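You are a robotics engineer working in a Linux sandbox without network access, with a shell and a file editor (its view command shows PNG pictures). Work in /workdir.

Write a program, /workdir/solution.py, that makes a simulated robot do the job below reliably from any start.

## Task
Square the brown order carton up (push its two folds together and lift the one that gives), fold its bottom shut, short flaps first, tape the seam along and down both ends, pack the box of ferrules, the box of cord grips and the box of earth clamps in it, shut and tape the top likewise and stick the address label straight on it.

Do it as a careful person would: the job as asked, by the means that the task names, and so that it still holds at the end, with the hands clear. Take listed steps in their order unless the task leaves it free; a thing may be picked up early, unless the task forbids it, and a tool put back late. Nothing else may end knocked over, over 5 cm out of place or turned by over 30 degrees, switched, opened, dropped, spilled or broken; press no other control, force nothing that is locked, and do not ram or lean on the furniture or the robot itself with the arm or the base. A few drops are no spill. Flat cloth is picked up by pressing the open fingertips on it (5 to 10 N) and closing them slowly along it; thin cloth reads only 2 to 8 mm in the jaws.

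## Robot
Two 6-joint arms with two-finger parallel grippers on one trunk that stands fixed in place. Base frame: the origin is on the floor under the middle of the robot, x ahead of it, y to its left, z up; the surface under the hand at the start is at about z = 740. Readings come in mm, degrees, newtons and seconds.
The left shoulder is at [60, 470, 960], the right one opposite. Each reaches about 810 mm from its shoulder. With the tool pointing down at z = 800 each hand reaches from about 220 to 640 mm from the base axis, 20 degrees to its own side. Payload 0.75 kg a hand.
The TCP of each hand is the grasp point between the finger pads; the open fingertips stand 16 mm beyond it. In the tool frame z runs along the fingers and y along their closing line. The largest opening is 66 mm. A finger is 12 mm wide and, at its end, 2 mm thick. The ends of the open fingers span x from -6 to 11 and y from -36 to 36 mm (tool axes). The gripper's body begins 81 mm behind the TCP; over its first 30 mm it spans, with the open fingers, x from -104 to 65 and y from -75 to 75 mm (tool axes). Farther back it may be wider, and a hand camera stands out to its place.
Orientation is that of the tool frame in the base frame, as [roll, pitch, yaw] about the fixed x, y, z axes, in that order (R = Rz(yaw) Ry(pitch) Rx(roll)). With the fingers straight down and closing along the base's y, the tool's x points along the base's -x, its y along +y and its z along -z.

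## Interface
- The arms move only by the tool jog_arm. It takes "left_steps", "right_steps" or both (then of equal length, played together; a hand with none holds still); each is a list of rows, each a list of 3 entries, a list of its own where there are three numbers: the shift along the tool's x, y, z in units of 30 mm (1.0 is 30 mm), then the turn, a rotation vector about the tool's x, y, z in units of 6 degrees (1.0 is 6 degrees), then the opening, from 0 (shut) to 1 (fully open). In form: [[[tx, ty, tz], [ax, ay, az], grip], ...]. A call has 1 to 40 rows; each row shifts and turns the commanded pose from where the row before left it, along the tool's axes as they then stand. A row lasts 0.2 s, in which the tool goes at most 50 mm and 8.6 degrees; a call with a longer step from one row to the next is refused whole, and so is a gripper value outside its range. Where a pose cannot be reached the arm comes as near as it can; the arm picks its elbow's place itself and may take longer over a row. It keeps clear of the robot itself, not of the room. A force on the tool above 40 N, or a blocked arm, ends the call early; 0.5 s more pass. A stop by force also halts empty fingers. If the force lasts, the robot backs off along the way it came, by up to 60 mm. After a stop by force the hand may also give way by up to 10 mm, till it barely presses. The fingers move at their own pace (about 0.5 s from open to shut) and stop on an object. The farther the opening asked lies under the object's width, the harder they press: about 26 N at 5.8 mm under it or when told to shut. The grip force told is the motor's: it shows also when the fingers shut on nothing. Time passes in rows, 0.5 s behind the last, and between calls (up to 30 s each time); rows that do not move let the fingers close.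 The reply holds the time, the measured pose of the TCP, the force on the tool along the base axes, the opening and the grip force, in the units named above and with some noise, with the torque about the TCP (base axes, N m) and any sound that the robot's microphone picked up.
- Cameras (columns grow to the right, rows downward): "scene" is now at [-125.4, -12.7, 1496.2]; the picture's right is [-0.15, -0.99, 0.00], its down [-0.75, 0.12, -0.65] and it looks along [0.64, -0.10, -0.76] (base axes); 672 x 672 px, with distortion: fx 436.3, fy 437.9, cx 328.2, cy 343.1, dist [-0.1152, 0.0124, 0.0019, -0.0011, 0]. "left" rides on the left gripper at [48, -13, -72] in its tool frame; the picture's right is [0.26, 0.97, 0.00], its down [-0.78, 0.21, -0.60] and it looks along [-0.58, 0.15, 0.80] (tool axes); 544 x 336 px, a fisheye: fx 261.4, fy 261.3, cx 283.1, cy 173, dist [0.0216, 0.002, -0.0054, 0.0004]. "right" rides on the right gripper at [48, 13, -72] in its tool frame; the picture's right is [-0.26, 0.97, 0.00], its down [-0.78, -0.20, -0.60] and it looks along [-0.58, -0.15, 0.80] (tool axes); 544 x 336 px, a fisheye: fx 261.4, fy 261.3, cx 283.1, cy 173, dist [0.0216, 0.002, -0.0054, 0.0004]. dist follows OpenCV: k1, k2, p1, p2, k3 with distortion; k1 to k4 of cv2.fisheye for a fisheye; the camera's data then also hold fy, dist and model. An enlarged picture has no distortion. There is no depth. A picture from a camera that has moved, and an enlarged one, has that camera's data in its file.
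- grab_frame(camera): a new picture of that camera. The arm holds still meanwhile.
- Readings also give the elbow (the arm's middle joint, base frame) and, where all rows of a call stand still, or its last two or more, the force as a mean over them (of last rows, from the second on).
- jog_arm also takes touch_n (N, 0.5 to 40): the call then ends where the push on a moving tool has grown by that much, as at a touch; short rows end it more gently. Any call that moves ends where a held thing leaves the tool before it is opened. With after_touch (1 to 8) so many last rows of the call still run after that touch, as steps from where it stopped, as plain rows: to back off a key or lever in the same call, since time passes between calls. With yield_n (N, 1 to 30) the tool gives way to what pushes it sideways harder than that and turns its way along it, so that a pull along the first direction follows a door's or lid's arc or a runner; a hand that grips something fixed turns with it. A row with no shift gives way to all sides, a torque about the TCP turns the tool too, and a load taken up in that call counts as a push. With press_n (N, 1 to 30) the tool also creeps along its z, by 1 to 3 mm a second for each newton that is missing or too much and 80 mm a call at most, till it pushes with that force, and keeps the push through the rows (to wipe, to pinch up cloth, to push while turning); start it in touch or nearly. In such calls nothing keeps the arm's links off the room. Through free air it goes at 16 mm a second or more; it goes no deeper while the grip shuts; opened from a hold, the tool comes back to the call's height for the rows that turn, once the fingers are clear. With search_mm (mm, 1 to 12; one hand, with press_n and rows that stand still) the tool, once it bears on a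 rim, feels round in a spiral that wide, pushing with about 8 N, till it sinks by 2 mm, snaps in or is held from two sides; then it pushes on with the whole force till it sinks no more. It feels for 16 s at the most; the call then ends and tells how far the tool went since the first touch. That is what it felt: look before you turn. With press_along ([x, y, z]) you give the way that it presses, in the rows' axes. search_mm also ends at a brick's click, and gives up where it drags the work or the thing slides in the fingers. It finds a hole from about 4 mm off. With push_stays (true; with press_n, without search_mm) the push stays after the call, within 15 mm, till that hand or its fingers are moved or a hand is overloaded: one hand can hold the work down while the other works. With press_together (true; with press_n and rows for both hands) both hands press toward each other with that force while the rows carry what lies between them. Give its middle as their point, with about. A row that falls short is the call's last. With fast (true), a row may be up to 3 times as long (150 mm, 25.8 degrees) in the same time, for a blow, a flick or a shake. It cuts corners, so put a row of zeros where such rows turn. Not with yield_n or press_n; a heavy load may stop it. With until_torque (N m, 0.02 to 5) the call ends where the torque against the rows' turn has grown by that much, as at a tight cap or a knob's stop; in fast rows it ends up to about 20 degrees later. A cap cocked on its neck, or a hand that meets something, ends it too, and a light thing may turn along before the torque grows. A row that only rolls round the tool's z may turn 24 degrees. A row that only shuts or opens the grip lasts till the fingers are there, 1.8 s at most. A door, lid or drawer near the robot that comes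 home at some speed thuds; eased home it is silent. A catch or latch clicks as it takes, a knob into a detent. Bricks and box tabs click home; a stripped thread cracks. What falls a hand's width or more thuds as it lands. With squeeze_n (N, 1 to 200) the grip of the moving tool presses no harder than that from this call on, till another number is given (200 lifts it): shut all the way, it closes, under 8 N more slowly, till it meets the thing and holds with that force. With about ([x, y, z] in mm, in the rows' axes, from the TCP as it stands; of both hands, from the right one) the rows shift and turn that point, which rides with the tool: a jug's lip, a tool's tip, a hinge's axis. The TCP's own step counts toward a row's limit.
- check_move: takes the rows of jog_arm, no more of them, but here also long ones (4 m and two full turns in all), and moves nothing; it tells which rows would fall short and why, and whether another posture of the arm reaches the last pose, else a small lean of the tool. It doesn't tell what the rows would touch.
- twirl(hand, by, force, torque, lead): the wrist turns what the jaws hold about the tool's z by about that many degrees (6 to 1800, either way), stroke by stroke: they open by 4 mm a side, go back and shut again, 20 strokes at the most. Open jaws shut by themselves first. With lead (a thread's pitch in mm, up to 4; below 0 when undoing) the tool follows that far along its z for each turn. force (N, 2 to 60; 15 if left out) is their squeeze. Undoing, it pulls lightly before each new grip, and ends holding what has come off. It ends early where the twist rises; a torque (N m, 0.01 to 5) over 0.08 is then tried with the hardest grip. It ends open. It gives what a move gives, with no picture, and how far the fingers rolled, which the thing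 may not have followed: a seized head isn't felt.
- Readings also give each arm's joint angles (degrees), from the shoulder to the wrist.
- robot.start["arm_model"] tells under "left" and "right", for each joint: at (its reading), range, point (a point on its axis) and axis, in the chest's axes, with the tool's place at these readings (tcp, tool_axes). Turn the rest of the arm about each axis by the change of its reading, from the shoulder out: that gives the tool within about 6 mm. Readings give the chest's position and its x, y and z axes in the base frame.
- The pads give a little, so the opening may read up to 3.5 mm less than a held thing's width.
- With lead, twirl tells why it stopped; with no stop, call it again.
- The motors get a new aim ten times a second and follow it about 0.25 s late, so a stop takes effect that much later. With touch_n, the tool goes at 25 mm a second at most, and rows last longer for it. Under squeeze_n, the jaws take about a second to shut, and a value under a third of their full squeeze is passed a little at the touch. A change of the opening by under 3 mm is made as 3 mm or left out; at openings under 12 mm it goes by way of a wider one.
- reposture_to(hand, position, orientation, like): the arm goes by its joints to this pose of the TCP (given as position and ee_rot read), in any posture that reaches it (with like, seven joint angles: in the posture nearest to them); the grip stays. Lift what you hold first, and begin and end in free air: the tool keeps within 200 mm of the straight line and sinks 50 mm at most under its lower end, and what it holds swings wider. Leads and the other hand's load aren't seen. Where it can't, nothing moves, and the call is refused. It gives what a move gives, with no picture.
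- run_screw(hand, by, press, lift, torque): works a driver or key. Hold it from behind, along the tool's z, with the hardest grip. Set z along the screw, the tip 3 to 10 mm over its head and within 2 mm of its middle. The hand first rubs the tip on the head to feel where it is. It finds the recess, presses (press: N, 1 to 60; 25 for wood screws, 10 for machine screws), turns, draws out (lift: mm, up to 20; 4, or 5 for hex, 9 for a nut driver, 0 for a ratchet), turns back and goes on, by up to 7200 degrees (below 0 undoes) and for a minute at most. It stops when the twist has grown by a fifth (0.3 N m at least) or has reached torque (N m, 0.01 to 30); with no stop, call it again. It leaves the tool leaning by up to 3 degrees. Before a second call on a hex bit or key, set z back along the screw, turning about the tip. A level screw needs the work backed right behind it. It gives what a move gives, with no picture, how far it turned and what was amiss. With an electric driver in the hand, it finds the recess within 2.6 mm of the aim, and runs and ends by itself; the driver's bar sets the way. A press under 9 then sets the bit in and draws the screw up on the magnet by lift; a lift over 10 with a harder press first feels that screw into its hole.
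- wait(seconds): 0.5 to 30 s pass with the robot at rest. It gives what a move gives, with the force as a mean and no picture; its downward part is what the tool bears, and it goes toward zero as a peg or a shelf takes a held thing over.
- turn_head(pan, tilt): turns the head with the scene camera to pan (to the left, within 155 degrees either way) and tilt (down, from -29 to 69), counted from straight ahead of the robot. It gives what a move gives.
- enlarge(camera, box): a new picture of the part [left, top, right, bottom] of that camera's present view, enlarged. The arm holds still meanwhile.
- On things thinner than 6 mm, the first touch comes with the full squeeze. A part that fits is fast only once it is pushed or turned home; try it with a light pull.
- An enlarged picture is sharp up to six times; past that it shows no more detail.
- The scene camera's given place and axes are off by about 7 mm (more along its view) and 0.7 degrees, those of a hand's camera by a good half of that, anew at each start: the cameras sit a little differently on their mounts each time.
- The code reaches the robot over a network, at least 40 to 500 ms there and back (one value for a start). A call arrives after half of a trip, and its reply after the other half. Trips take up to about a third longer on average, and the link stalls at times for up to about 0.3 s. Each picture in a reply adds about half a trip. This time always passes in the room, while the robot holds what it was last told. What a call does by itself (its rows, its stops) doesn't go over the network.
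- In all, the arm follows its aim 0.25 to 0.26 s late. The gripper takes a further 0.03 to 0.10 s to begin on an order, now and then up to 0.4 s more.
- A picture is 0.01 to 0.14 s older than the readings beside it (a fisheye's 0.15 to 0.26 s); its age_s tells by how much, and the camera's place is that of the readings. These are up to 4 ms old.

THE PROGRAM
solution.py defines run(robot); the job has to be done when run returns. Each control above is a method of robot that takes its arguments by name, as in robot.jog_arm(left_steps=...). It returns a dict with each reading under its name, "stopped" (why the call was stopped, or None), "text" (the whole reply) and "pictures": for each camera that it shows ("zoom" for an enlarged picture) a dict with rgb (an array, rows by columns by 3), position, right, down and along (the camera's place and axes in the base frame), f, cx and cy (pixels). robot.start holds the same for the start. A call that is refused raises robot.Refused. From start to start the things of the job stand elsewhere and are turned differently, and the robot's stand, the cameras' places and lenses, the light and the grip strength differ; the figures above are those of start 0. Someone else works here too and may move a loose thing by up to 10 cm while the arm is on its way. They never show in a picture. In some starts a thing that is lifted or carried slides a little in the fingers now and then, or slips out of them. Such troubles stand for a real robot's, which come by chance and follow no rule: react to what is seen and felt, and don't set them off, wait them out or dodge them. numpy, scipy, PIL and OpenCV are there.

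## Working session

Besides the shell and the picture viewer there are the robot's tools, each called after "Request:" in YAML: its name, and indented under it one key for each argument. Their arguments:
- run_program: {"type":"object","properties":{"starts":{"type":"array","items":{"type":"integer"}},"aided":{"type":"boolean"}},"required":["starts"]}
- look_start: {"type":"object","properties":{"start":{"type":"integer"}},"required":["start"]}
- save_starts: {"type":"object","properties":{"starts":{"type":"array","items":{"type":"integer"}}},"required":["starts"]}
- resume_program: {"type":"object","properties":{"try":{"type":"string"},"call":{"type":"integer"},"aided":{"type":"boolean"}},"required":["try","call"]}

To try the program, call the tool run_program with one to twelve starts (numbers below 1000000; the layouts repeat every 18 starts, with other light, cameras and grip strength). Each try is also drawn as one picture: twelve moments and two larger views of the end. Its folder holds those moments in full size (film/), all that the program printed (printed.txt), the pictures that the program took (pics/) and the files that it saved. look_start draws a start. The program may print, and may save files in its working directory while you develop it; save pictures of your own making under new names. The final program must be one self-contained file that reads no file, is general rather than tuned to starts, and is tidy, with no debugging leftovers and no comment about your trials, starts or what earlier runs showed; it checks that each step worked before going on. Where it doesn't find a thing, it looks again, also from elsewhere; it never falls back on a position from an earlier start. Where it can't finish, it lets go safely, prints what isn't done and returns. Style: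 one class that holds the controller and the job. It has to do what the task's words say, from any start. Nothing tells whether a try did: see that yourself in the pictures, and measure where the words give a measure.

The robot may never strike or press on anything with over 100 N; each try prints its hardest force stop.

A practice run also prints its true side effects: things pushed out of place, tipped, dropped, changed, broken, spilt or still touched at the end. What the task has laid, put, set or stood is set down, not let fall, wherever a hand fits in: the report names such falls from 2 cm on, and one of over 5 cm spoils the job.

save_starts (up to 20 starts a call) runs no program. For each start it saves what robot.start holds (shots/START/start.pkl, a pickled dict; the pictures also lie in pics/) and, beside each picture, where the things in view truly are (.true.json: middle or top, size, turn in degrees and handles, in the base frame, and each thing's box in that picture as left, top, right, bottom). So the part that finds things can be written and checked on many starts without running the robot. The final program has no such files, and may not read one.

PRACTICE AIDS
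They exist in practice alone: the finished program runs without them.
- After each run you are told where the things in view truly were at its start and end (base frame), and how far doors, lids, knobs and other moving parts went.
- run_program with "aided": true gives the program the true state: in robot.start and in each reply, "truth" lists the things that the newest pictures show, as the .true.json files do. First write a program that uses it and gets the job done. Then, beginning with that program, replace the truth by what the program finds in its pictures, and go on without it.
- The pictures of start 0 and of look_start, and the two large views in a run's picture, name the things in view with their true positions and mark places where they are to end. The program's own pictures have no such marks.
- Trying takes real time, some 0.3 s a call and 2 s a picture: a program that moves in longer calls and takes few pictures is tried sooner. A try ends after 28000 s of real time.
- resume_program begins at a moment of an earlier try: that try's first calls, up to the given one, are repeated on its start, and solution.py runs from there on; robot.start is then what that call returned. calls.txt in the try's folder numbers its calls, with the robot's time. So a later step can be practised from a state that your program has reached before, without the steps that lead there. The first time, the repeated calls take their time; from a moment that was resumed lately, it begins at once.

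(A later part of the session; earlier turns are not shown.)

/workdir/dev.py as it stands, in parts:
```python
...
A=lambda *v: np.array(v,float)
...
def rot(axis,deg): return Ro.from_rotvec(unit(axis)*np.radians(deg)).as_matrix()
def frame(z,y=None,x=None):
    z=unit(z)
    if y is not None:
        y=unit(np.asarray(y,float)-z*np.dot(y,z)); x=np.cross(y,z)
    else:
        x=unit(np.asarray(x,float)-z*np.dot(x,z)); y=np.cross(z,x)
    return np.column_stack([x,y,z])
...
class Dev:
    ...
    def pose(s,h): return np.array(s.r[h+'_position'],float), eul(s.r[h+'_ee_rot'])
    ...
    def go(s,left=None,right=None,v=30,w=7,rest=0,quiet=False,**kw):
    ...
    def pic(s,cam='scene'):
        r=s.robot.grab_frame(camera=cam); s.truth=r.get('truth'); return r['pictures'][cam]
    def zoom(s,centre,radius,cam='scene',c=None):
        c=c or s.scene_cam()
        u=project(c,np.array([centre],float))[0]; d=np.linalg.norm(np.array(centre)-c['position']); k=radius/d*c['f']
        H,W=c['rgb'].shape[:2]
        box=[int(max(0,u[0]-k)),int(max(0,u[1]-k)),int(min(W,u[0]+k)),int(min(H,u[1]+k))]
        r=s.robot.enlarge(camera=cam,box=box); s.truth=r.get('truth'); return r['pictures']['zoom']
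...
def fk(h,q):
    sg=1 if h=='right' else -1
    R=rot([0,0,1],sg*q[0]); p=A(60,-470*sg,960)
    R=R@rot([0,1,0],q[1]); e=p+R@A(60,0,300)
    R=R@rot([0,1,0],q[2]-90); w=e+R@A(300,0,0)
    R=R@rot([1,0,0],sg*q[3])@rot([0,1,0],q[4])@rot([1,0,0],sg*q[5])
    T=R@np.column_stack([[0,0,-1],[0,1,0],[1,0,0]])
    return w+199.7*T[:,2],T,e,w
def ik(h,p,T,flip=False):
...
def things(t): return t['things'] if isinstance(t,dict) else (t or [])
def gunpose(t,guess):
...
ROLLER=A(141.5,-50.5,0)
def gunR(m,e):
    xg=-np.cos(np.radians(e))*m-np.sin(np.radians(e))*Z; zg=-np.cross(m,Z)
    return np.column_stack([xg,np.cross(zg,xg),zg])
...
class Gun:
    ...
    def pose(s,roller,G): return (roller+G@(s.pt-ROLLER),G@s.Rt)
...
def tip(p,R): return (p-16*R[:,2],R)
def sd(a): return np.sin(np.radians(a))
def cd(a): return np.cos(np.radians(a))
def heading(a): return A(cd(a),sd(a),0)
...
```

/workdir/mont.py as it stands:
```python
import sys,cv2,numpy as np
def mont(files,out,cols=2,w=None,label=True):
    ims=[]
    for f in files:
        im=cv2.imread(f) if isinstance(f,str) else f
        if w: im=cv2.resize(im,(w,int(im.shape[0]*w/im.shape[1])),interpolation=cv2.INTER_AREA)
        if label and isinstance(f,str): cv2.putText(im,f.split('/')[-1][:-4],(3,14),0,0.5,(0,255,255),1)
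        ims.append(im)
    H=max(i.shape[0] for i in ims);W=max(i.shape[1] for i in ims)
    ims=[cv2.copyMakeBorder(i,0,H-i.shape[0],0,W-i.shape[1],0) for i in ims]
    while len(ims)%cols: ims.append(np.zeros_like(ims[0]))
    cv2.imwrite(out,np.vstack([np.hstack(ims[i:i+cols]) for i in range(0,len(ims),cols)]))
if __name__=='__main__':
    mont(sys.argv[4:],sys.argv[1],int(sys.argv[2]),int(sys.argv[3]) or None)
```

View /workdir/v/a.png

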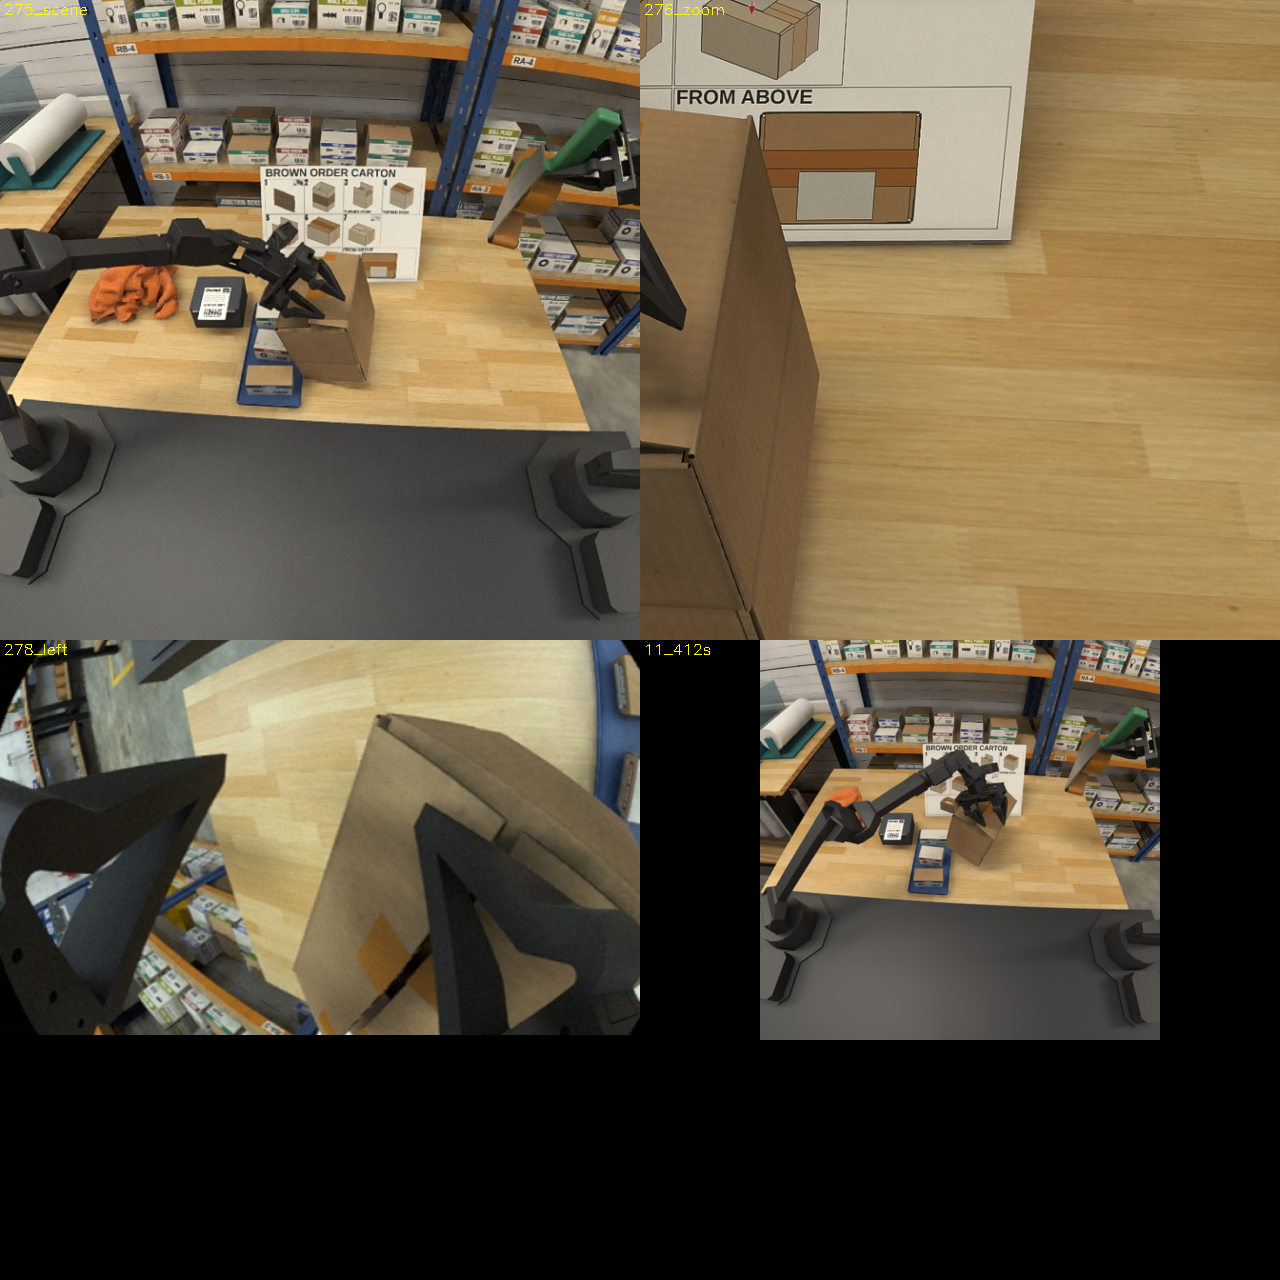

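```bash
cd /workdir; ls runs/062_start3/film runs/061_start3/pics | tail -50 | tr '\n' ' '; python3 - <<'E'
import cv2,numpy as np,glob
fs=sorted(glob.glob('runs/062_start3/film/*'))
ims=[]
for f in fs[3:9]:
    im=cv2.imread(f); print(f,im.shape); h=im.shape[0]
    im=im[int(h*.3):int(h*.68),int(h*.36):int(h*.74)]; im=cv2.resize(im,(500,500),interpolation=cv2.INTER_CUBIC); cv2.putText(im,f[-10:],(3,14),0,.5,(0,255,255)); ims.append(im)
a=np.vstack([np.hstack(ims[:3]),np.hstack(ims[3:])])
b=cv2.imread('runs/062_start3/pics/278_left.png')[140:,220:470]; b=cv2.resize(b,None,fx=3,fy=3,interpolation=cv2.INTER_CUBIC)
b=cv2.copyMakeBorder(b,0,0,0,1500-b.shape[1],0)
cv2.imwrite('v/a.png',np.vstack([a,b]))
E
```

```text
runs/061_start3/pics: 247_scene.json 247_scene.png 248_zoom.json 248_zoom.png 254_zoom.json 254_zoom.png 256_zoom.json 256_zoom.png 259_zoom.json 259_zoom.png 261_zoom.json 261_zoom.png 263_zoom.json 263_zoom.png 265_zoom.json 265_zoom.png 267_zoom.json 267_zoom.png 269_zoom.json 269_zoom.png 270_left.json 270_left.png  runs/062_start3/film: 00_350s.png 01_350s.png 02_369s.png 03_369s.png 04_369s.png 05_390s.png 06_390s.png 07_407s.png 08_407s.png 09_407s.png 10_412s.png 11_412s.png runs/062_start3/film/03_369s.png (400, 640, 3)
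runs/062_start3/film/04_369s.png (400, 640, 3)
runs/062_start3/film/05_390s.png (400, 640, 3)
runs/062_start3/film/06_390s.png (400, 640, 3)
runs/062_start3/film/07_407s.png (400, 640, 3)
runs/062_start3/film/08_407s.png (400, 640, 3)
```

View /workdir/v/a.png

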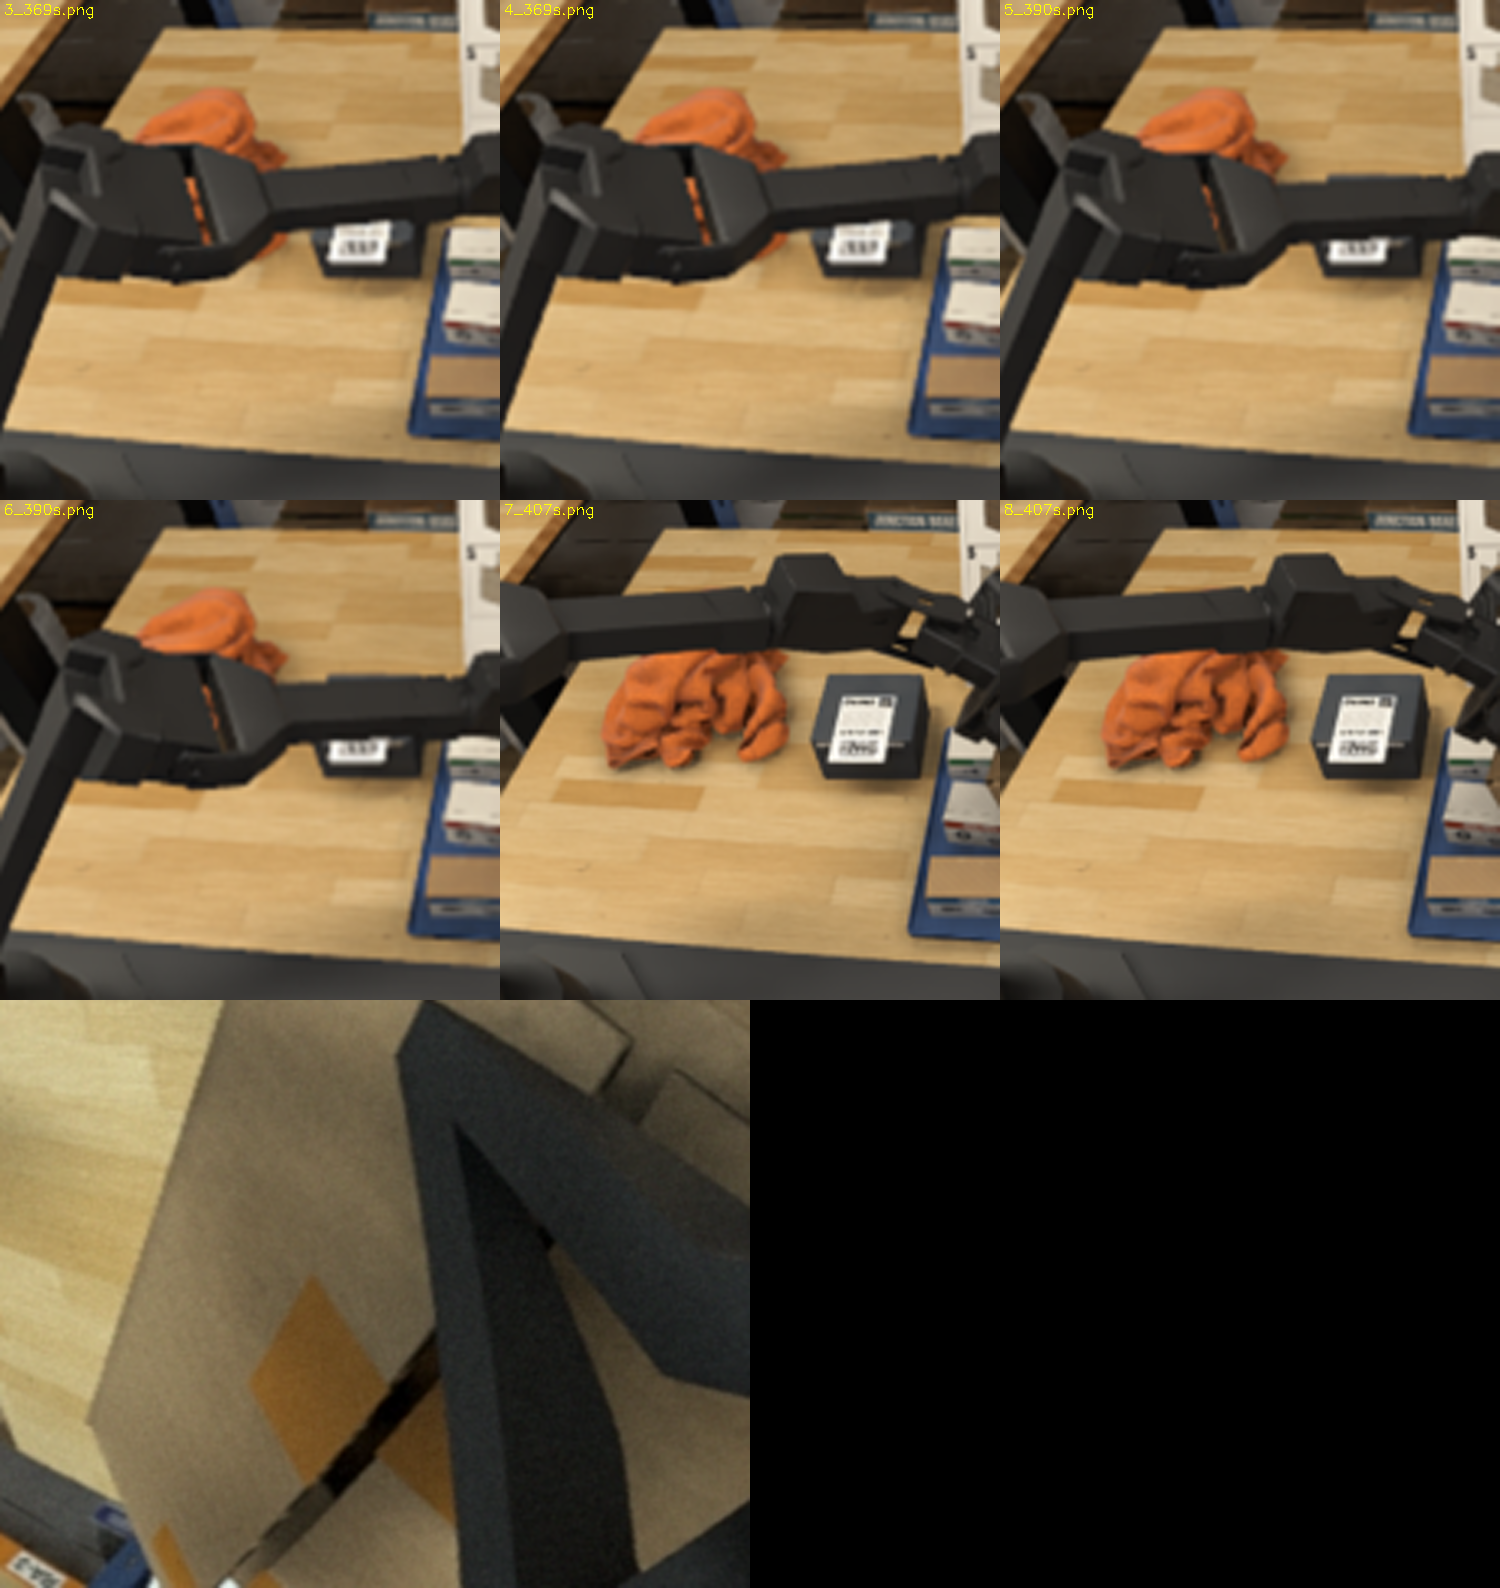

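```bash
cd /workdir; cat > solution.py <<'E'
import sys; sys.path.insert(0,'/workdir')
from dev import *
def run(robot):
    d=Dev(robot); G=Gun(d)
    C,a,b=A(394,-150,927),heading(-7),heading(83)
    d.go(right=G.pose(A(480,-350,1040),gunR(-a,65)),v=15,w=4,rest=2)
    p,R=d.cmd['left']; Q=C-80*a
    d.zoom(Q,70); d.carton(); d.pic('left')
    for k in (40,60,80):
        d.go(left=(p+k*Z,R),v=10,rest=2)
        d.zoom(Q+10*Z,70); d.carton()
    d.pic('left')
E
```

```text
(no output)
```

Request:
resume_program:
  try: "061_start3"
  call: 213
  aided: true

```text
start 3: the program ran to its end; ended at 409 s after 11 calls; force stops 0; side effects: oc carton back bottom is still touched; oc gun is still touched; picture: runs/063_start3/film.png
truly, at the start (base frame, mm): brown order carton middle [385.0, -100.0, 742.0], turned -75.0 degrees; box of ferrules middle [299.0, 115.0, 765.0], turned -87.0 degrees; brown order carton inside top [337.0, -113.0, 813.0], turned -75.0 degrees; box of cord grips middle [391.0, 115.0, 766.0], turned -94.0 degrees; box of earth clamps middle [483.0, 115.0, 764.0], turned -88.0 degrees; address label middle [470.0, 266.0, 815.0], turned -87.0 degrees; order tray middle [391.0, 115.0, 745.0], turned -90.0 degrees; brown order carton left bottom flap middle [293.0, -93.0, 748.0], turned to 0.0 degrees (shut 90.0, open 0.0); brown order carton front bottom flap middle [297.0, -124.0, 742.0], turned to 0.0 degrees (shut 90.0, open 0.0); brown order carton left wall middle [377.0, -71.0, 748.0], turned to 2.0 degrees (shut 90.0, open 0.0); label feeder middle [503.0, 268.0, 777.0], turned -87.0 degrees; brown order carton left top flap middle [462.0, -48.0, 748.0], turned to 0.0 degrees (shut 90.0, open 0.0); brown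 order carton back bottom flap middle [333.0, -259.0, 751.0], turned to 0.0 degrees (shut 90.0, open 0.0); brown order carton front top flap middle [473.0, -76.0, 742.0], turned to 0.0 degrees (shut 90.0, open 0.0); brown order carton back wall middle [421.0, -235.0, 751.0], turned to 178.0 degrees (shut 90.0, open 0.0); brown order carton back top flap middle [510.0, -211.0, 751.0], turned to 0.0 degrees (shut 90.0, open 0.0)
truly, at the end (base frame, mm): brown order carton middle [404.0, -80.0, 871.0], turned 173.0 degrees; box of ferrules middle [299.0, 115.0, 765.0], turned -87.0 degrees; box of cord grips middle [391.0, 115.0, 766.0], turned -94.0 degrees; box of earth clamps middle [483.0, 115.0, 764.0], turned -88.0 degrees; address label middle [470.0, 266.0, 815.0], turned -87.0 degrees; brown order carton right bottom flap middle [326.0, -137.0, 930.0], turned to 90.0 degrees (shut 90.0, open 0.0); green tape gun middle [458.0, -348.0, 1194.0], turned 9.0 degrees; brown order carton back bottom flap middle [384.0, -178.0, 948.0], turned to 76.9 degrees (shut 90.0, open 0.0); brown order carton right wall middle [291.0, -138.0, 878.0], turned to 87.2 degrees (shut 90.0, open 0.0); brown order carton front bottom flap middle [399.0, -108.0, 931.0], turned to 90.2 degrees (shut 90.0, open 0.0); brown order carton back wall middle [381.0, -220.0, 889.0], turned to 92.8 degrees (shut 90.0, open 0.0); brown order carton left bottom flap middle [458.0, -149.0, 933.0], turned to 90.0 degrees (shut 90.0, open 0.0); brown order carton right top flap middle [292.0, -149.0, 791.0], turned to -0.0 degrees (shut 90.0, open 0.0); brown order carton back top flap middle [381.0, -232.0, 799.0], turned to -0.2 degrees (shut 90.0, open 0.0); brown order carton left wall middle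 [493.0, -162.0, 883.0], turned to 87.2 degrees (shut 90.0, open 0.0); brown order carton front top flap middle [405.0, -92.0, 781.0], turned to 1.3 degrees (shut 90.0, open 0.0)
truly, parts that move: brown order carton left bottom flap turns from 90 (shut) to 0 (open) degrees: 0 at the start, 0 to 90 on the way, 90 at the end; brown order carton front bottom flap turns from 90 (shut) to 0 (open) degrees: 0 at the start, 0 to 90.3 on the way, 90.2 at the end; brown order carton left wall turns from 90 (shut) to 0 (open) degrees: 2 at the start, 2 to 87.2 on the way, 87.2 at the end; brown order carton left top flap turns from 90 (shut) to 0 (open) degrees: 0 at the start, 0 to 0 on the way, 0 at the end; brown order carton back bottom flap turns from 90 (shut) to 0 (open) degrees: 0 at the start, 0 to 90.3 on the way, 76.9 at the end; brown order carton front top flap turns from 90 (shut) to 0 (open) degrees: 0 at the start, -1.8 to 2.7 on the way, 1.3 at the end; brown order carton back wall turns from 90 (shut) to 0 (open) degrees: 178 at the start, 92.8 to 178 on the way, 92.8 at the end; brown order carton back top flap turns from 90 (shut) to 0 (open) degrees: 0 at the start, -0.2 to 0 on the way, -0.2 at the end
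state restored (1.3999999999999773, '394.3_-150_313.pkl')
   ! heard: snap
t400 R p [ 426.7 -349.4 1218.6] err [-5.7 -5.2 -5.9] [ 0.3  1.3 -0.8] F [-5.8  1.7 -9.9] w 21.9 22.3 q [ -6 -10  88  52  82  82]
   C theta 87.2 ([403.0, -80.0, 866.0], 173.0, 90) {'right B': 90.0, 'back B': 90.3, 'front B': 90.3, 'left B': 90.0, 'front T': -1.8}
t404 L p [ 319.8 -143.7  946.1] err [ 0.4  0.7 -5.9] [ 0.5 -0.1 -0.1] F [-1.5  1.2  0. ] w 0.0 15.9 q [57 41 71 75 37 -2]
   C theta 87.2 ([404.0, -73.0, 866.0], 173.0, 90) {'right B': 90.0, 'back B': 90.3, 'front B': 90.2, 'left B': 90.0, 'front T': 2.7}
t406 L p [ 318.6 -142.6  951. ] err [ -0.8   1.8 -21. ] [1.9 1.6 0.2] F [-0.1 -1.3 -6.1] w 0.0 16.6 q [57 40 70 71 38  4]
   C theta 87.2 ([404.0, -71.0, 869.0], 173.0, 90) {'right B': 90.0, 'back B': 83.8, 'front B': 90.2, 'left B': 90.0, 'front T': 1.4}
t408 L p [ 319.3 -142.6  969.8] err [ -0.1   1.8 -22.2] [2.  1.5 0.3] F [ 0.1  0.3 -5.1] w 0.0 16.7 q [57 39 69 68 38  8]
   C theta 87.2 ([404.0, -79.0, 871.0], 173.0, 83) {'right B': 90.0, 'back B': 76.9, 'front B': 90.2, 'front T': 1.3}
```

```bash
cd /workdir; python3 mont.py v/a.png 3 600 $(ls runs/063_start3/pics/*.png | tail -6)
```

```text
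(no output)
```

View /workdir/v/a.png

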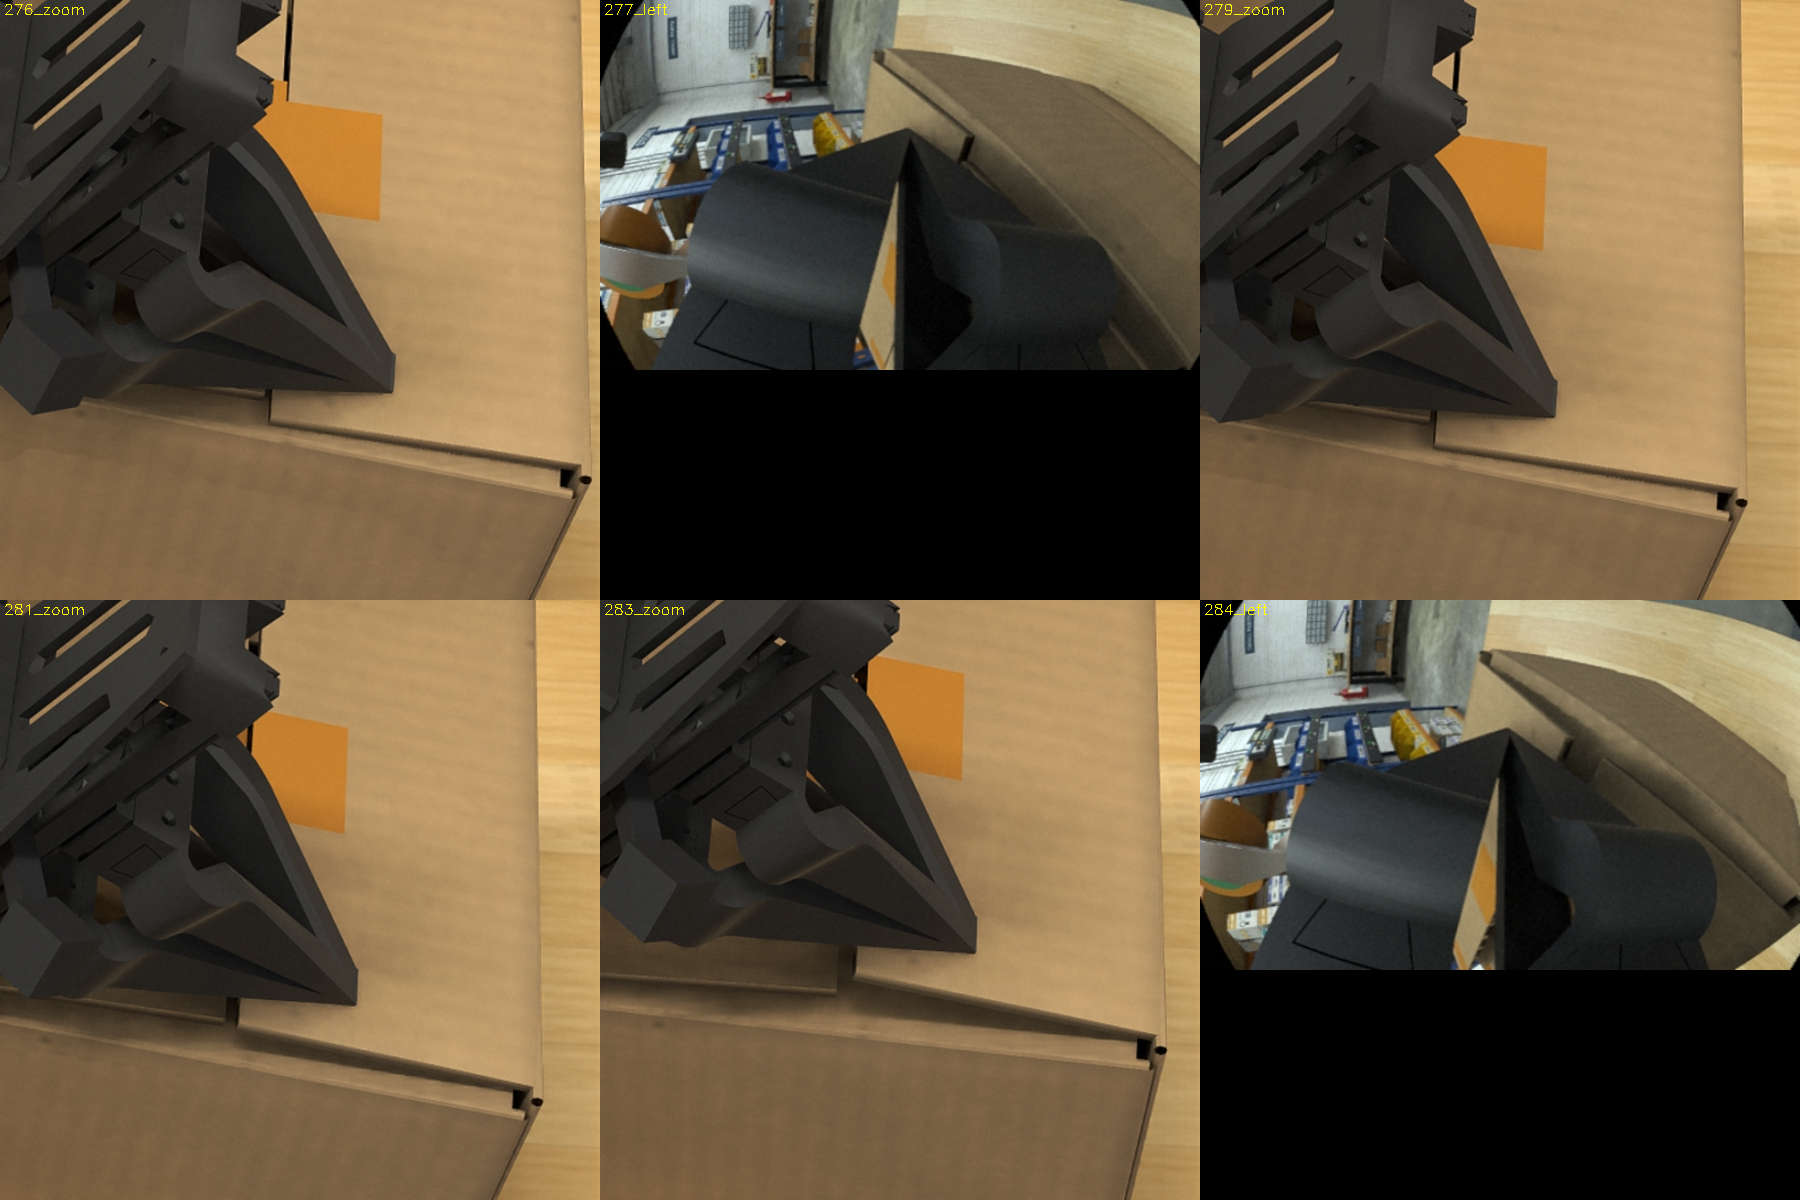

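```bash
cd /workdir
cat >> dev.py <<'E'
def branch(h,p,R,q4):
    q=ik(h,p,R)
    if q is None: return None
    return q if abs((q[3]-q4+180)%360-180)<=90 else ik(h,p,R,True)
def gunway(G,P,m,e0,q4,lam=0.15):
    best=None
    for e in e0+np.arange(-20,20.01,0.25):
        p,R=G.pose(P,gunR(m,e)); q=branch('right',p,R,q4)
        if q is None: continue
        c=(e-e0)**2+lam*max(0,abs(q[3]-q4)-15)**2
        if best is None or c<best[0]: best=(c,e,p,R,q)
    return best[1:]
E
python3 - <<'E'
from dev import *
G=Gun(None); G.pt=A(-38,-18,-1); G.Rt=rot(Y,-4.7)@G.Rt
for C,hd in ((A(394,-150,927),-7),(A(365,-190,927),-20),(A(365,-190,858),-20)):
  a=heading(hd); print(C,hd)
  for s,z,e in [(104,-50,95),(104,0,92),(80,0,80),(60,0,70),(40,0,60),(20,0,50),(10,0,46),(0,0,42),(-10,0,39),(-20,0,36),(-40,0,32),(-60,0,28),(-80,0,24),(-104,0,20),(-104,-50,17)]:
    e,p,R,q=gunway(G,C+s*a+z*Z,-a,e,65); print(s,z,e,p,q)
E
```

```text
[ 394. -150.  927.] -7
104 -50 95.0 [ 545.  -167.5 1053. ] [ 18.   30.4  59.8  45.7  75.  110.8]
104 0 92.25 [ 536.6 -166.5 1105.1] [ 18.7  27.8  54.   43.4  78.8 115.5]
80 0 80.25 [ 475.1 -159.  1109.4] [ 24.2   9.9  80.6  40.6  61.  105.8]
60 0 70.5 [ 424.6 -152.8 1107.1] [ 30.4  -1.7  96.8  37.6  47.1 102.1]
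40 0 62.0 [ 378.7 -147.1 1100.7] [ 37.9 -10.4 109.2  31.7  34.3 103.7]
20 0 56.75 [ 343.3 -142.8 1094.9] [ 44.8 -15.9 116.8  21.8  25.8 112. ]
10 0 36.5 [ 280.  -135.  1059.9] [ 65.1 -20.9 134.7  93.7 -17.1  32.5]
0 0 35.75 [ 268.4 -133.6 1058.2] [ 68.3 -21.4 135.8  91.6 -20.2  35.3]
-10 0 34.75 [ 256.2 -132.1 1056. ] [ 71.8 -21.6 136.8  89.5 -23.8  38.2]
-20 0 33.25 [ 243.  -130.4 1052.6] [ 75.8 -21.5 138.1  86.9 -28.1  41.6]
-40 0 30.75 [ 217.8 -127.4 1046.7] [ 83.4 -20.6 139.7  84.9 -36.2  45.5]
-60 0 27.5 [ 191.4 -124.1 1038.7] [ 91.5 -18.3 141.1  83.4 -45.1  49.4]
-80 0 23.75 [ 164.6 -120.8 1029. ] [ 99.4 -14.5 141.8  82.6 -54.1  52.8]
-104 0 19.75 [ 134.1 -117.1 1018.2] [107.5  -9.1 141.4  83.4 -63.1  55.7]
-104 -50 17.0 [ 130.  -116.6  960.6] [108.9   3.6 144.7  76.5 -68.5  71.3]
[ 365. -190.  927.] -20
104 -50 95.0 [ 508.2 -241.1 1053. ] [ 12.   12.4  87.7  47.2  63.1 108.3]
104 0 92.5 [ 500.9 -238.4 1104.9] [ 13.    9.1  82.1  43.4  67.  114.4]
80 0 81.0 [ 444.3 -217.8 1109.4] [ 21.1  -4.3  98.2  37.5  52.6 112.9]
60 0 73.25 [ 402.4 -202.5 1108.3] [ 29.2 -12.4 107.8  29.7  42.1 117.3]
40 0 68.25 [ 368.8 -190.3 1105.8] [ 36.9 -17.6 113.9  19.3  35.2 126.5]
20 0 40.75 [ 276.3 -156.6 1068.8] [ 71.7 -22.6 132.7 107.6 -34.1  29.6]
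10 0 39.0 [ 262.9 -151.8 1065.2] [ 76.  -21.9 133.4 103.9 -38.3  34.1]
0 0 37.0 [ 249.  -146.7 1061. ] [ 80.5 -20.7 134.1 100.7 -42.7  38.1]
-10 0 35.25 [ 235.8 -141.9 1057.1] [ 84.6 -19.3 134.5  98.7 -46.8  41. ]
-20 0 33.25 [ 222.2 -137.  1052.6] [ 88.6 -17.5 134.7  97.  -51.1  43.8]
-40 0 30.0 [ 196.9 -127.8 1044.9] [ 95.5 -13.6 134.3  95.5 -58.2  47.5]
-60 0 26.5 [ 171.6 -118.6 1036.2] [101.6  -9.  133.3  94.9 -64.9  50.4]
-80 0 22.75 [ 146.4 -109.4 1026.4] [107.   -3.6 131.6  94.7 -70.9  52.6]
-104 0 19.0 [ 118.1  -99.1 1016.2] [112.1   2.4 128.6  95.4 -76.6  53.8]
-104 -50 16.5 [114.6 -97.8 959.1] [112.9  12.8 130.9  92.2 -77.8  65.2]
[ 365. -190.  858.] -20
104 -50 95.0 [ 508.2 -241.1  984. ] [12.  16.  96.1 52.7 55.3 97.5]
104 0 92.0 [ 499.5 -237.9 1036.3] [ 13.2  10.4  93.6  48.   57.6 104. ]
80 0 80.25 [ 442.1 -217.  1040.4] [ 21.6  -2.5 109.6  45.2  41.8 101.1]
60 0 71.5 [ 397.2 -200.6 1038.5] [ 30.7 -10.7 119.9  38.6  28.7 105.2]
40 0 67.25 [ 365.9 -189.3 1036.1] [ 37.9 -15.  125.3  27.6  21.3 116.4]
20 0 46.0 [ 288.9 -161.2 1009.7] [ 66.  -17.6 139.1  92.  -24.8  50. ]
10 0 43.75 [ 274.  -155.8 1005.6] [ 71.1 -16.7 140.1  89.  -30.2  54.3]
0 0 40.75 [ 257.5 -149.8  999.8] [ 76.8 -14.8 141.   86.4 -36.8  58.4]
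-10 0 38.25 [ 242.4 -144.3  994.7] [ 81.8 -12.8 141.4  85.5 -42.4  61. ]
-20 0 35.5 [ 227.  -138.7  988.7] [ 86.7 -10.1 141.5  85.  -48.   63.3]
-40 0 31.5 [ 199.9 -128.8  979.5] [ 94.4  -5.1 140.6  86.  -56.4  65.8]
-60 0 27.5 [ 173.4 -119.2  969.7] [101.1   0.5 138.7  87.6 -63.5  67.5]
-80 0 23.75 [ 148.1 -110.   960. ] [106.6   6.2 136.   89.6 -69.4  68.4]
-104 0 19.5 [118.8 -99.3 948.6] [111.9  12.9 132.   91.9 -75.3  68.4]
-104 -50 17.0 [115.2 -98.  891.6] [112.7  25.1 131.3  89.3 -77.2  78.6]
```

```bash
cd /workdir; python3 - <<'E'
from dev import *
G=Gun(None); G.pt=A(-38,-18,-1); R0=G.Rt
for lean in (0,-4.7):
 G.Rt=rot(Y,lean)@R0; print('lean',G.Rt[:,2])
 for z in (927,858):
  for C,hd in ((A(394,-150,z),-7),(A(365,-190,z),-20),(A(365,-190,z),-10),(A(365,-190,z),0),(A(365,-150,z),0),(A(365,-150,z),10),(A(400,-150,z),0)):
    a=heading(hd); best=None
    for s in range(-100,141,5):
      for e in range(5,100,1):
        q=ik('right',*G.pose(C+s*a+8*Z,gunR(-a,e)))
        if q is not None and (best is None or q[4]<best[0]): best=(q[4],s,e)
    print(C,hd,'q5 %.1f s %d e %d'%best, 'far',ik('right',*G.pose(C+104*a+10*Z,gunR(-a,92))))
E
```

```text
lean [ 0.6  0.  -0.8]
[ 394. -150.  927.] -7 q5 0.6 s 50 e 38 far [ 17.7  26.1  57.2  48.2  76.4 112.5]
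[ 365. -190.  927.] -20 q5 2.2 s 140 e 40 far [ 12.    7.5  84.7  48.6  65.  110.6]
[ 365. -190.  927.] -10 q5 0.8 s 75 e 37 far [ 13.4  14.8  74.6  49.8  73.4 106.9]
[ 365. -190.  927.] 0 q5 0.8 s 10 e 34 far [ 15.3  22.3  63.2  50.6  82.  104.6]
[ 365. -150.  927.] 0 q5 0.2 s 20 e 37 far [ 19.9  25.3  58.4  49.5  79.6 109. ]
[ 365. -150.  927.] 10 q5 0.9 s -45 e 32 far [ 21.9  35.1  42.   50.9  90.  109. ]
[ 400. -150.  927.] 0 q5 0.2 s -15 e 37 far [ 18.6  35.   42.1  49.2  85.  113.2]
[ 394. -150.  858.] -7 q5 0.5 s -30 e 51 far [ 17.7  26.1  70.5  51.5  67.8 101.9]
[ 365. -190.  858.] -20 q5 0.4 s 80 e 51 far [12.   9.4 95.4 54.1 57.1 99.3]
[ 365. -190.  858.] -10 q5 0.6 s 10 e 49 far [13.4 16.1 85.9 53.5 65.5 96.3]
[ 365. -190.  858.] 0 q5 0.5 s -50 e 46 far [15.3 22.9 75.6 52.8 74.  94.3]
[ 365. -150.  858.] 0 q5 0.5 s -45 e 49 far [19.9 25.4 71.5 52.2 71.3 98.4]
[ 365. -150.  858.] 10 q5 0.6 s -100 e 44 far [21.9 33.1 58.7 51.8 80.8 97.5]
[ 400. -150.  858.] 0 q5 0.5 s -80 e 49 far [ 18.6  33.1  58.8  51.1  75.5 101.7]
lean [ 0.7  0.  -0.7]
[ 394. -150.  927.] -7 q5 0.3 s 100 e 36 far [ 18.8  27.9  51.8  43.   80.1 116.8]
[ 365. -190.  927.] -20 q5 10.1 s 140 e 40 far [ 13.2   8.7  80.8  42.6  67.9 115.6]
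[ 365. -190.  927.] -10 q5 0.7 s 125 e 35 far [ 14.6  15.9  70.6  44.3  76.  111.2]
[ 365. -190.  927.] 0 q5 0.3 s 45 e 33 far [ 16.5  23.5  59.   45.6  84.5 108.3]
[ 365. -150.  927.] 0 q5 0.4 s 65 e 35 far [ 21.1  26.9  53.5  44.4  82.8 112.9]
[ 365. -150.  927.] 10 q5 0.3 s -15 e 32 far [ 23.   37.5  35.2  46.3  93.7 112.9]
[ 400. -150.  927.] 0 q5 0.4 s 30 e 35 far [ 19.7  37.9  34.4  44.4  89.5 117.6]
[ 394. -150.  858.] -7 q5 0.5 s 30 e 47 far [ 18.8  26.9  66.7  45.6  70.1 106.8]
[ 365. -190.  858.] -20 q5 0.3 s 140 e 47 far [ 13.2  10.   92.2  47.2  58.8 105.5]
[ 365. -190.  858.] -10 q5 0.3 s 60 e 46 far [ 14.6  16.6  82.8  47.4  67.  101.4]
[ 365. -190.  858.] 0 q5 0.6 s -10 e 44 far [16.5 23.2 72.6 47.3 75.3 98.4]
[ 365. -150.  858.] 0 q5 0.5 s 0 e 46 far [ 21.1  26.   68.1  46.5  73.1 102.9]
[ 365. -150.  858.] 10 q5 0.5 s -65 e 42 far [ 23.   33.8  55.1  46.7  82.5 101.1]
[ 400. -150.  858.] 0 q5 0.5 s -35 e 46 far [ 19.7  34.1  54.7  45.7  77.9 106. ]
```

```bash
cd /workdir; cat >> dev.py <<'E'
def singular(G,C,a):
    best=None
    for s in range(-100,111,5):
      for e in range(20,70,1):
        q=ik('right',*G.pose(C+s*a,gunR(-a,e)))
        if q is not None and (best is None or q[4]<best[0]): best=(q[4],s,e)
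    return best
E
python3 - <<'E'
from dev import *
G=Gun(None); G.pt=A(-38,-18,-1); G.Rt=rot(Y,-4.7)@G.Rt
for C,hd in ((A(394,-150,930),-7),(A(365,-150,930),0),(A(365,-150,860),0)):
  a=heading(hd); _,s,e=singular(G,C,a); print(s,e)
  for ds in (0,15,-15):
    q0=ik('right',*G.pose(C+(s+ds)*a,gunR(-a,e+14))); q1=ik('right',*G.pose(C+(s+ds)*a,gunR(-a,e-12)),True)
    print(' ds',ds,q0,q1)
    o=[]
    for t in (.25,.5,.75):
        p,R=fk('right',q0+(q1-q0)*t)[:2]; Gm=R@G.Rt.T; o+=[p+Gm@(ROLLER-G.pt)-C-(s+ds)*a,np.round(Gm[:,2],2)*57]
    print('   ',*o)
E
```

```text
95 37
 ds 0 [ 37.7  -9.4 113.   34.8  22.9  91.5] [ 54.4 -11.8 137.1  31.3 -21.2  82.6]
    [ 5.1  4.1 -7.7] [ -7.4 -56.4   0. ] [  6.8   5.1 -10.6] [ -7.4 -56.4   0. ] [ 5.2  3.6 -8.1] [ -7.4 -56.4   0. ]
 ds 15 [ 35.8  -7.3 110.8  37.7  24.1  87.9] [ 51.4 -10.4 135.7  23.8 -20.1  88.8]
    [  6.4  -4.2 -10.4] [ -8.5 -56.4   1.1] [  9.2  -6.2 -13.5] [ -9.1 -56.4   1.1] [ 7.5 -5.  -9.8] [ -8.5 -56.4   1.1]
 ds -15 [ 39.8 -11.3 114.9  31.2  21.7  95.9] [ 57.6 -13.1 138.4  38.6 -22.7  76.8]
    [ 3.3 12.7 -5. ] [ -6.3 -56.4  -1.1] [ 4.2 16.8 -7.1] [ -6.3 -56.4  -1.1] [ 3.  12.3 -5.7] [ -6.3 -56.4  -0.6]
60 36
 ds 0 [ 42.9 -17.9 121.8  38.1  23.1  86.7] [ 62.5 -20.3 145.8  33.3 -22.6  80.4]
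    [ 4.6  3.6 -8.7] [ -0.6 -57.    0.6] [  6.2   4.3 -11.8] [ -1.1 -57.    0.6] [ 4.8  3.  -9. ] [ -0.6 -57.    0.6]
 ds 15 [ 40.7 -15.8 119.8  41.6  24.3  82.3] [ 58.8 -18.7 144.6  24.2 -21.4  87.9]
    [  7.   -6.6 -12.3] [ -1.7 -57.    1.7] [ 10.4  -9.5 -15.8] [ -2.9 -57.    1.7] [  8.7  -7.3 -11.3] [ -2.3 -57.    1.7]
 ds -15 [ 45.3 -20.1 123.6  33.7  21.9  92.1] [ 66.6 -21.7 146.9  42.1 -24.4  73.4]
    [ 1.5 14.1 -4.8] [  0.6 -57.   -1.1] [ 1.7 18.5 -6.9] [  1.1 -57.   -1.1] [ 1.1 13.6 -5.7] [  0.6 -57.   -1.1]
-5 47
 ds 0 [ 44.8 -17.  129.2  47.5  23.2  84.9] [ 70.8 -19.4 150.1  45.6 -23.3  81.2]
    [ 1.1  4.4 -9.7] [ -0.6 -57.    0.6] [  1.5   5.2 -13.3] [ -0.6 -57.    0.6] [  1.2   3.5 -10.3] [ -0.6 -57.    0.6]
 ds 15 [ 42.4 -14.9 127.3  50.2  24.7  81.1] [ 66.5 -18.2 149.1  36.6 -21.3  88. ]
    [  2.5  -4.8 -13.3] [ -1.7 -57.    1.7] [  4.5  -7.3 -17.5] [ -2.3 -57.    2.3] [  4.3  -5.8 -12.8] [ -1.7 -57.    1.7]
 ds -15 [ 47.3 -19.1 131.   44.   21.7  89.8] [ 75.3 -20.3 150.8  53.7 -25.8  75.5]
    [-0.7 13.7 -5.9] [  0.6 -57.   -0.6] [-1.6 17.7 -8.6] [  0.6 -57.   -1.1] [-1.6 12.8 -7.1] [  0.6 -57.   -0.6]
```

```bash
cd /workdir; cat >> dev.py <<'E'
def singular(G,C,a):
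    from scipy.optimize import minimize
    def f(v):
        q=ik('right',*G.pose(C+v[0]*a,gunR(-a,v[1]))); return 999 if q is None else q[4]**2
    r=minimize(f,A(40,40),method='Nelder-Mead',options=dict(initial_simplex=[[40,40],[70,40],[40,50]],xatol=.05,fatol=1e-4))
    return r.x[0],r.x[1],r.fun**.5
E
cat > solution.py <<'E'
import sys; sys.path.insert(0,'/workdir')
from dev import *
def run(robot):
    d=Dev(robot); G=Gun(d); S={}
    C,a,b=A(395,-144,927),heading(-7),heading(83)
    def look(fit=False):
        d.zoom(A(400,-150,980),260)
        T={x['name'].replace('brown order carton','').strip():x for x in things(d.truth)}
        c=T['']; a=heading(c['yaw']+180); b=np.cross(Z,a); C=A(*c['centre'])-72*b; C[2]=927
        p,R=d.pose('right'); c,Gm=gunpose(d.truth,R@G.Rt.T)
        if fit: G.Rt=Gm.T@R; G.pt=Gm.T@(p-c)
        r=np.array([a,b,Z])@(c+Gm@ROLLER-C)
        print('   roller',r,'e %.0f'%np.degrees(np.arctan2(-Gm[2,0],Gm[2,1])),'C',C[:2],T['']['yaw'],[T[k+' bottom flap']['now'] for k in('front','back') if k+' bottom flap' in T],'F',d.r['right_contact_force'],d.r['left_contact_force'],np.round(d.q('right')).astype(int))
        return C,a,b,r
    look(True)
    d.go(right=G.pose(C+130*a+90*Z,gunR(-a,70)),v=15,w=4,rest=2,quiet=True)
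    RL=frame(-b*sd(66)-Z*cd(66),x=Z); Q=C-75*a-18*b
    d.go(left=(A(330,140,1080),None,0),quiet=True)
    d.goq(left=tip(Q+120*Z+90*b,RL)+(0,),quiet=True)
    d.go(left=tip(Q+75*Z,RL),v=10,rest=3,quiet=True)
    d.go(left=tip(Q-18*Z,RL),v=5,rest=3)
    C,a,b,r=look()
    k=np.zeros(3)
    def to(s,z,e,v=6):
        d.go(right=G.pose(C+(s+k[0])*a+k[1]*b+(z+k[2])*Z,gunR(-a,e)),v=v,w=3,rest=2,quiet=True)
    to(135,40,92,10); to(135,-45,92,10); C,a,b,r=look(True)
    to(128,-45,92); C,a,b,r=look(); k+=A(128,0,-45)-r
    to(112,-45,92); C,a,b,r=look(); k[1]-=r[1]
    to(102,-45,92); C,a,b,r=look(); k[1]-=r[1]
    to(102,-15,92); C,a,b,r=look(); k[1]-=r[1]
    to(102,22,90); C,a,b,r=look(); k[1]-=r[1]
    to(90,20,85); to(85,0,80); C,a,b,r=look(); k[1]-=r[1]
    print(singular(G,C+k[0]*a+k[1]*b+k[2]*Z,a),k)
    pickle.dump((G.pt,G.Rt,k),open('/workdir/v/g.pkl','wb'))
E
python3 - <<'E'
from dev import *
G=Gun(None); G.pt=A(-38,-18,-1); G.Rt=rot(Y,-4.7)@G.Rt
C,a=A(394,-150,927),heading(-7)
print(singular(G,C,a))
for s,z,e in ((135,40,92),(135,-45,92),(130,90,70),(102,22,90)): print(ik('right',*G.pose(C+s*a+z*Z,gunR(-a,e))))
E
```

```text
(np.float64(95.34346731726941), np.float64(37.12539480602345), np.float64(0.0021448094289051307))
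None
[ 17.3  34.   52.1  44.3  76.5 111.2]
[ 24.6  11.1  63.2  33.2  67.1 110.5]
[ 19.5  25.4  53.4  42.1  79.1 116.6]
```

```bash
cd /workdir; sed -i 's/to(135,40,92,10); to(135,-45,92,10)/to(135,30,78,10); to(135,-10,87,10); to(132,-45,91,10)/' solution.py
```

```text
(no output)
```

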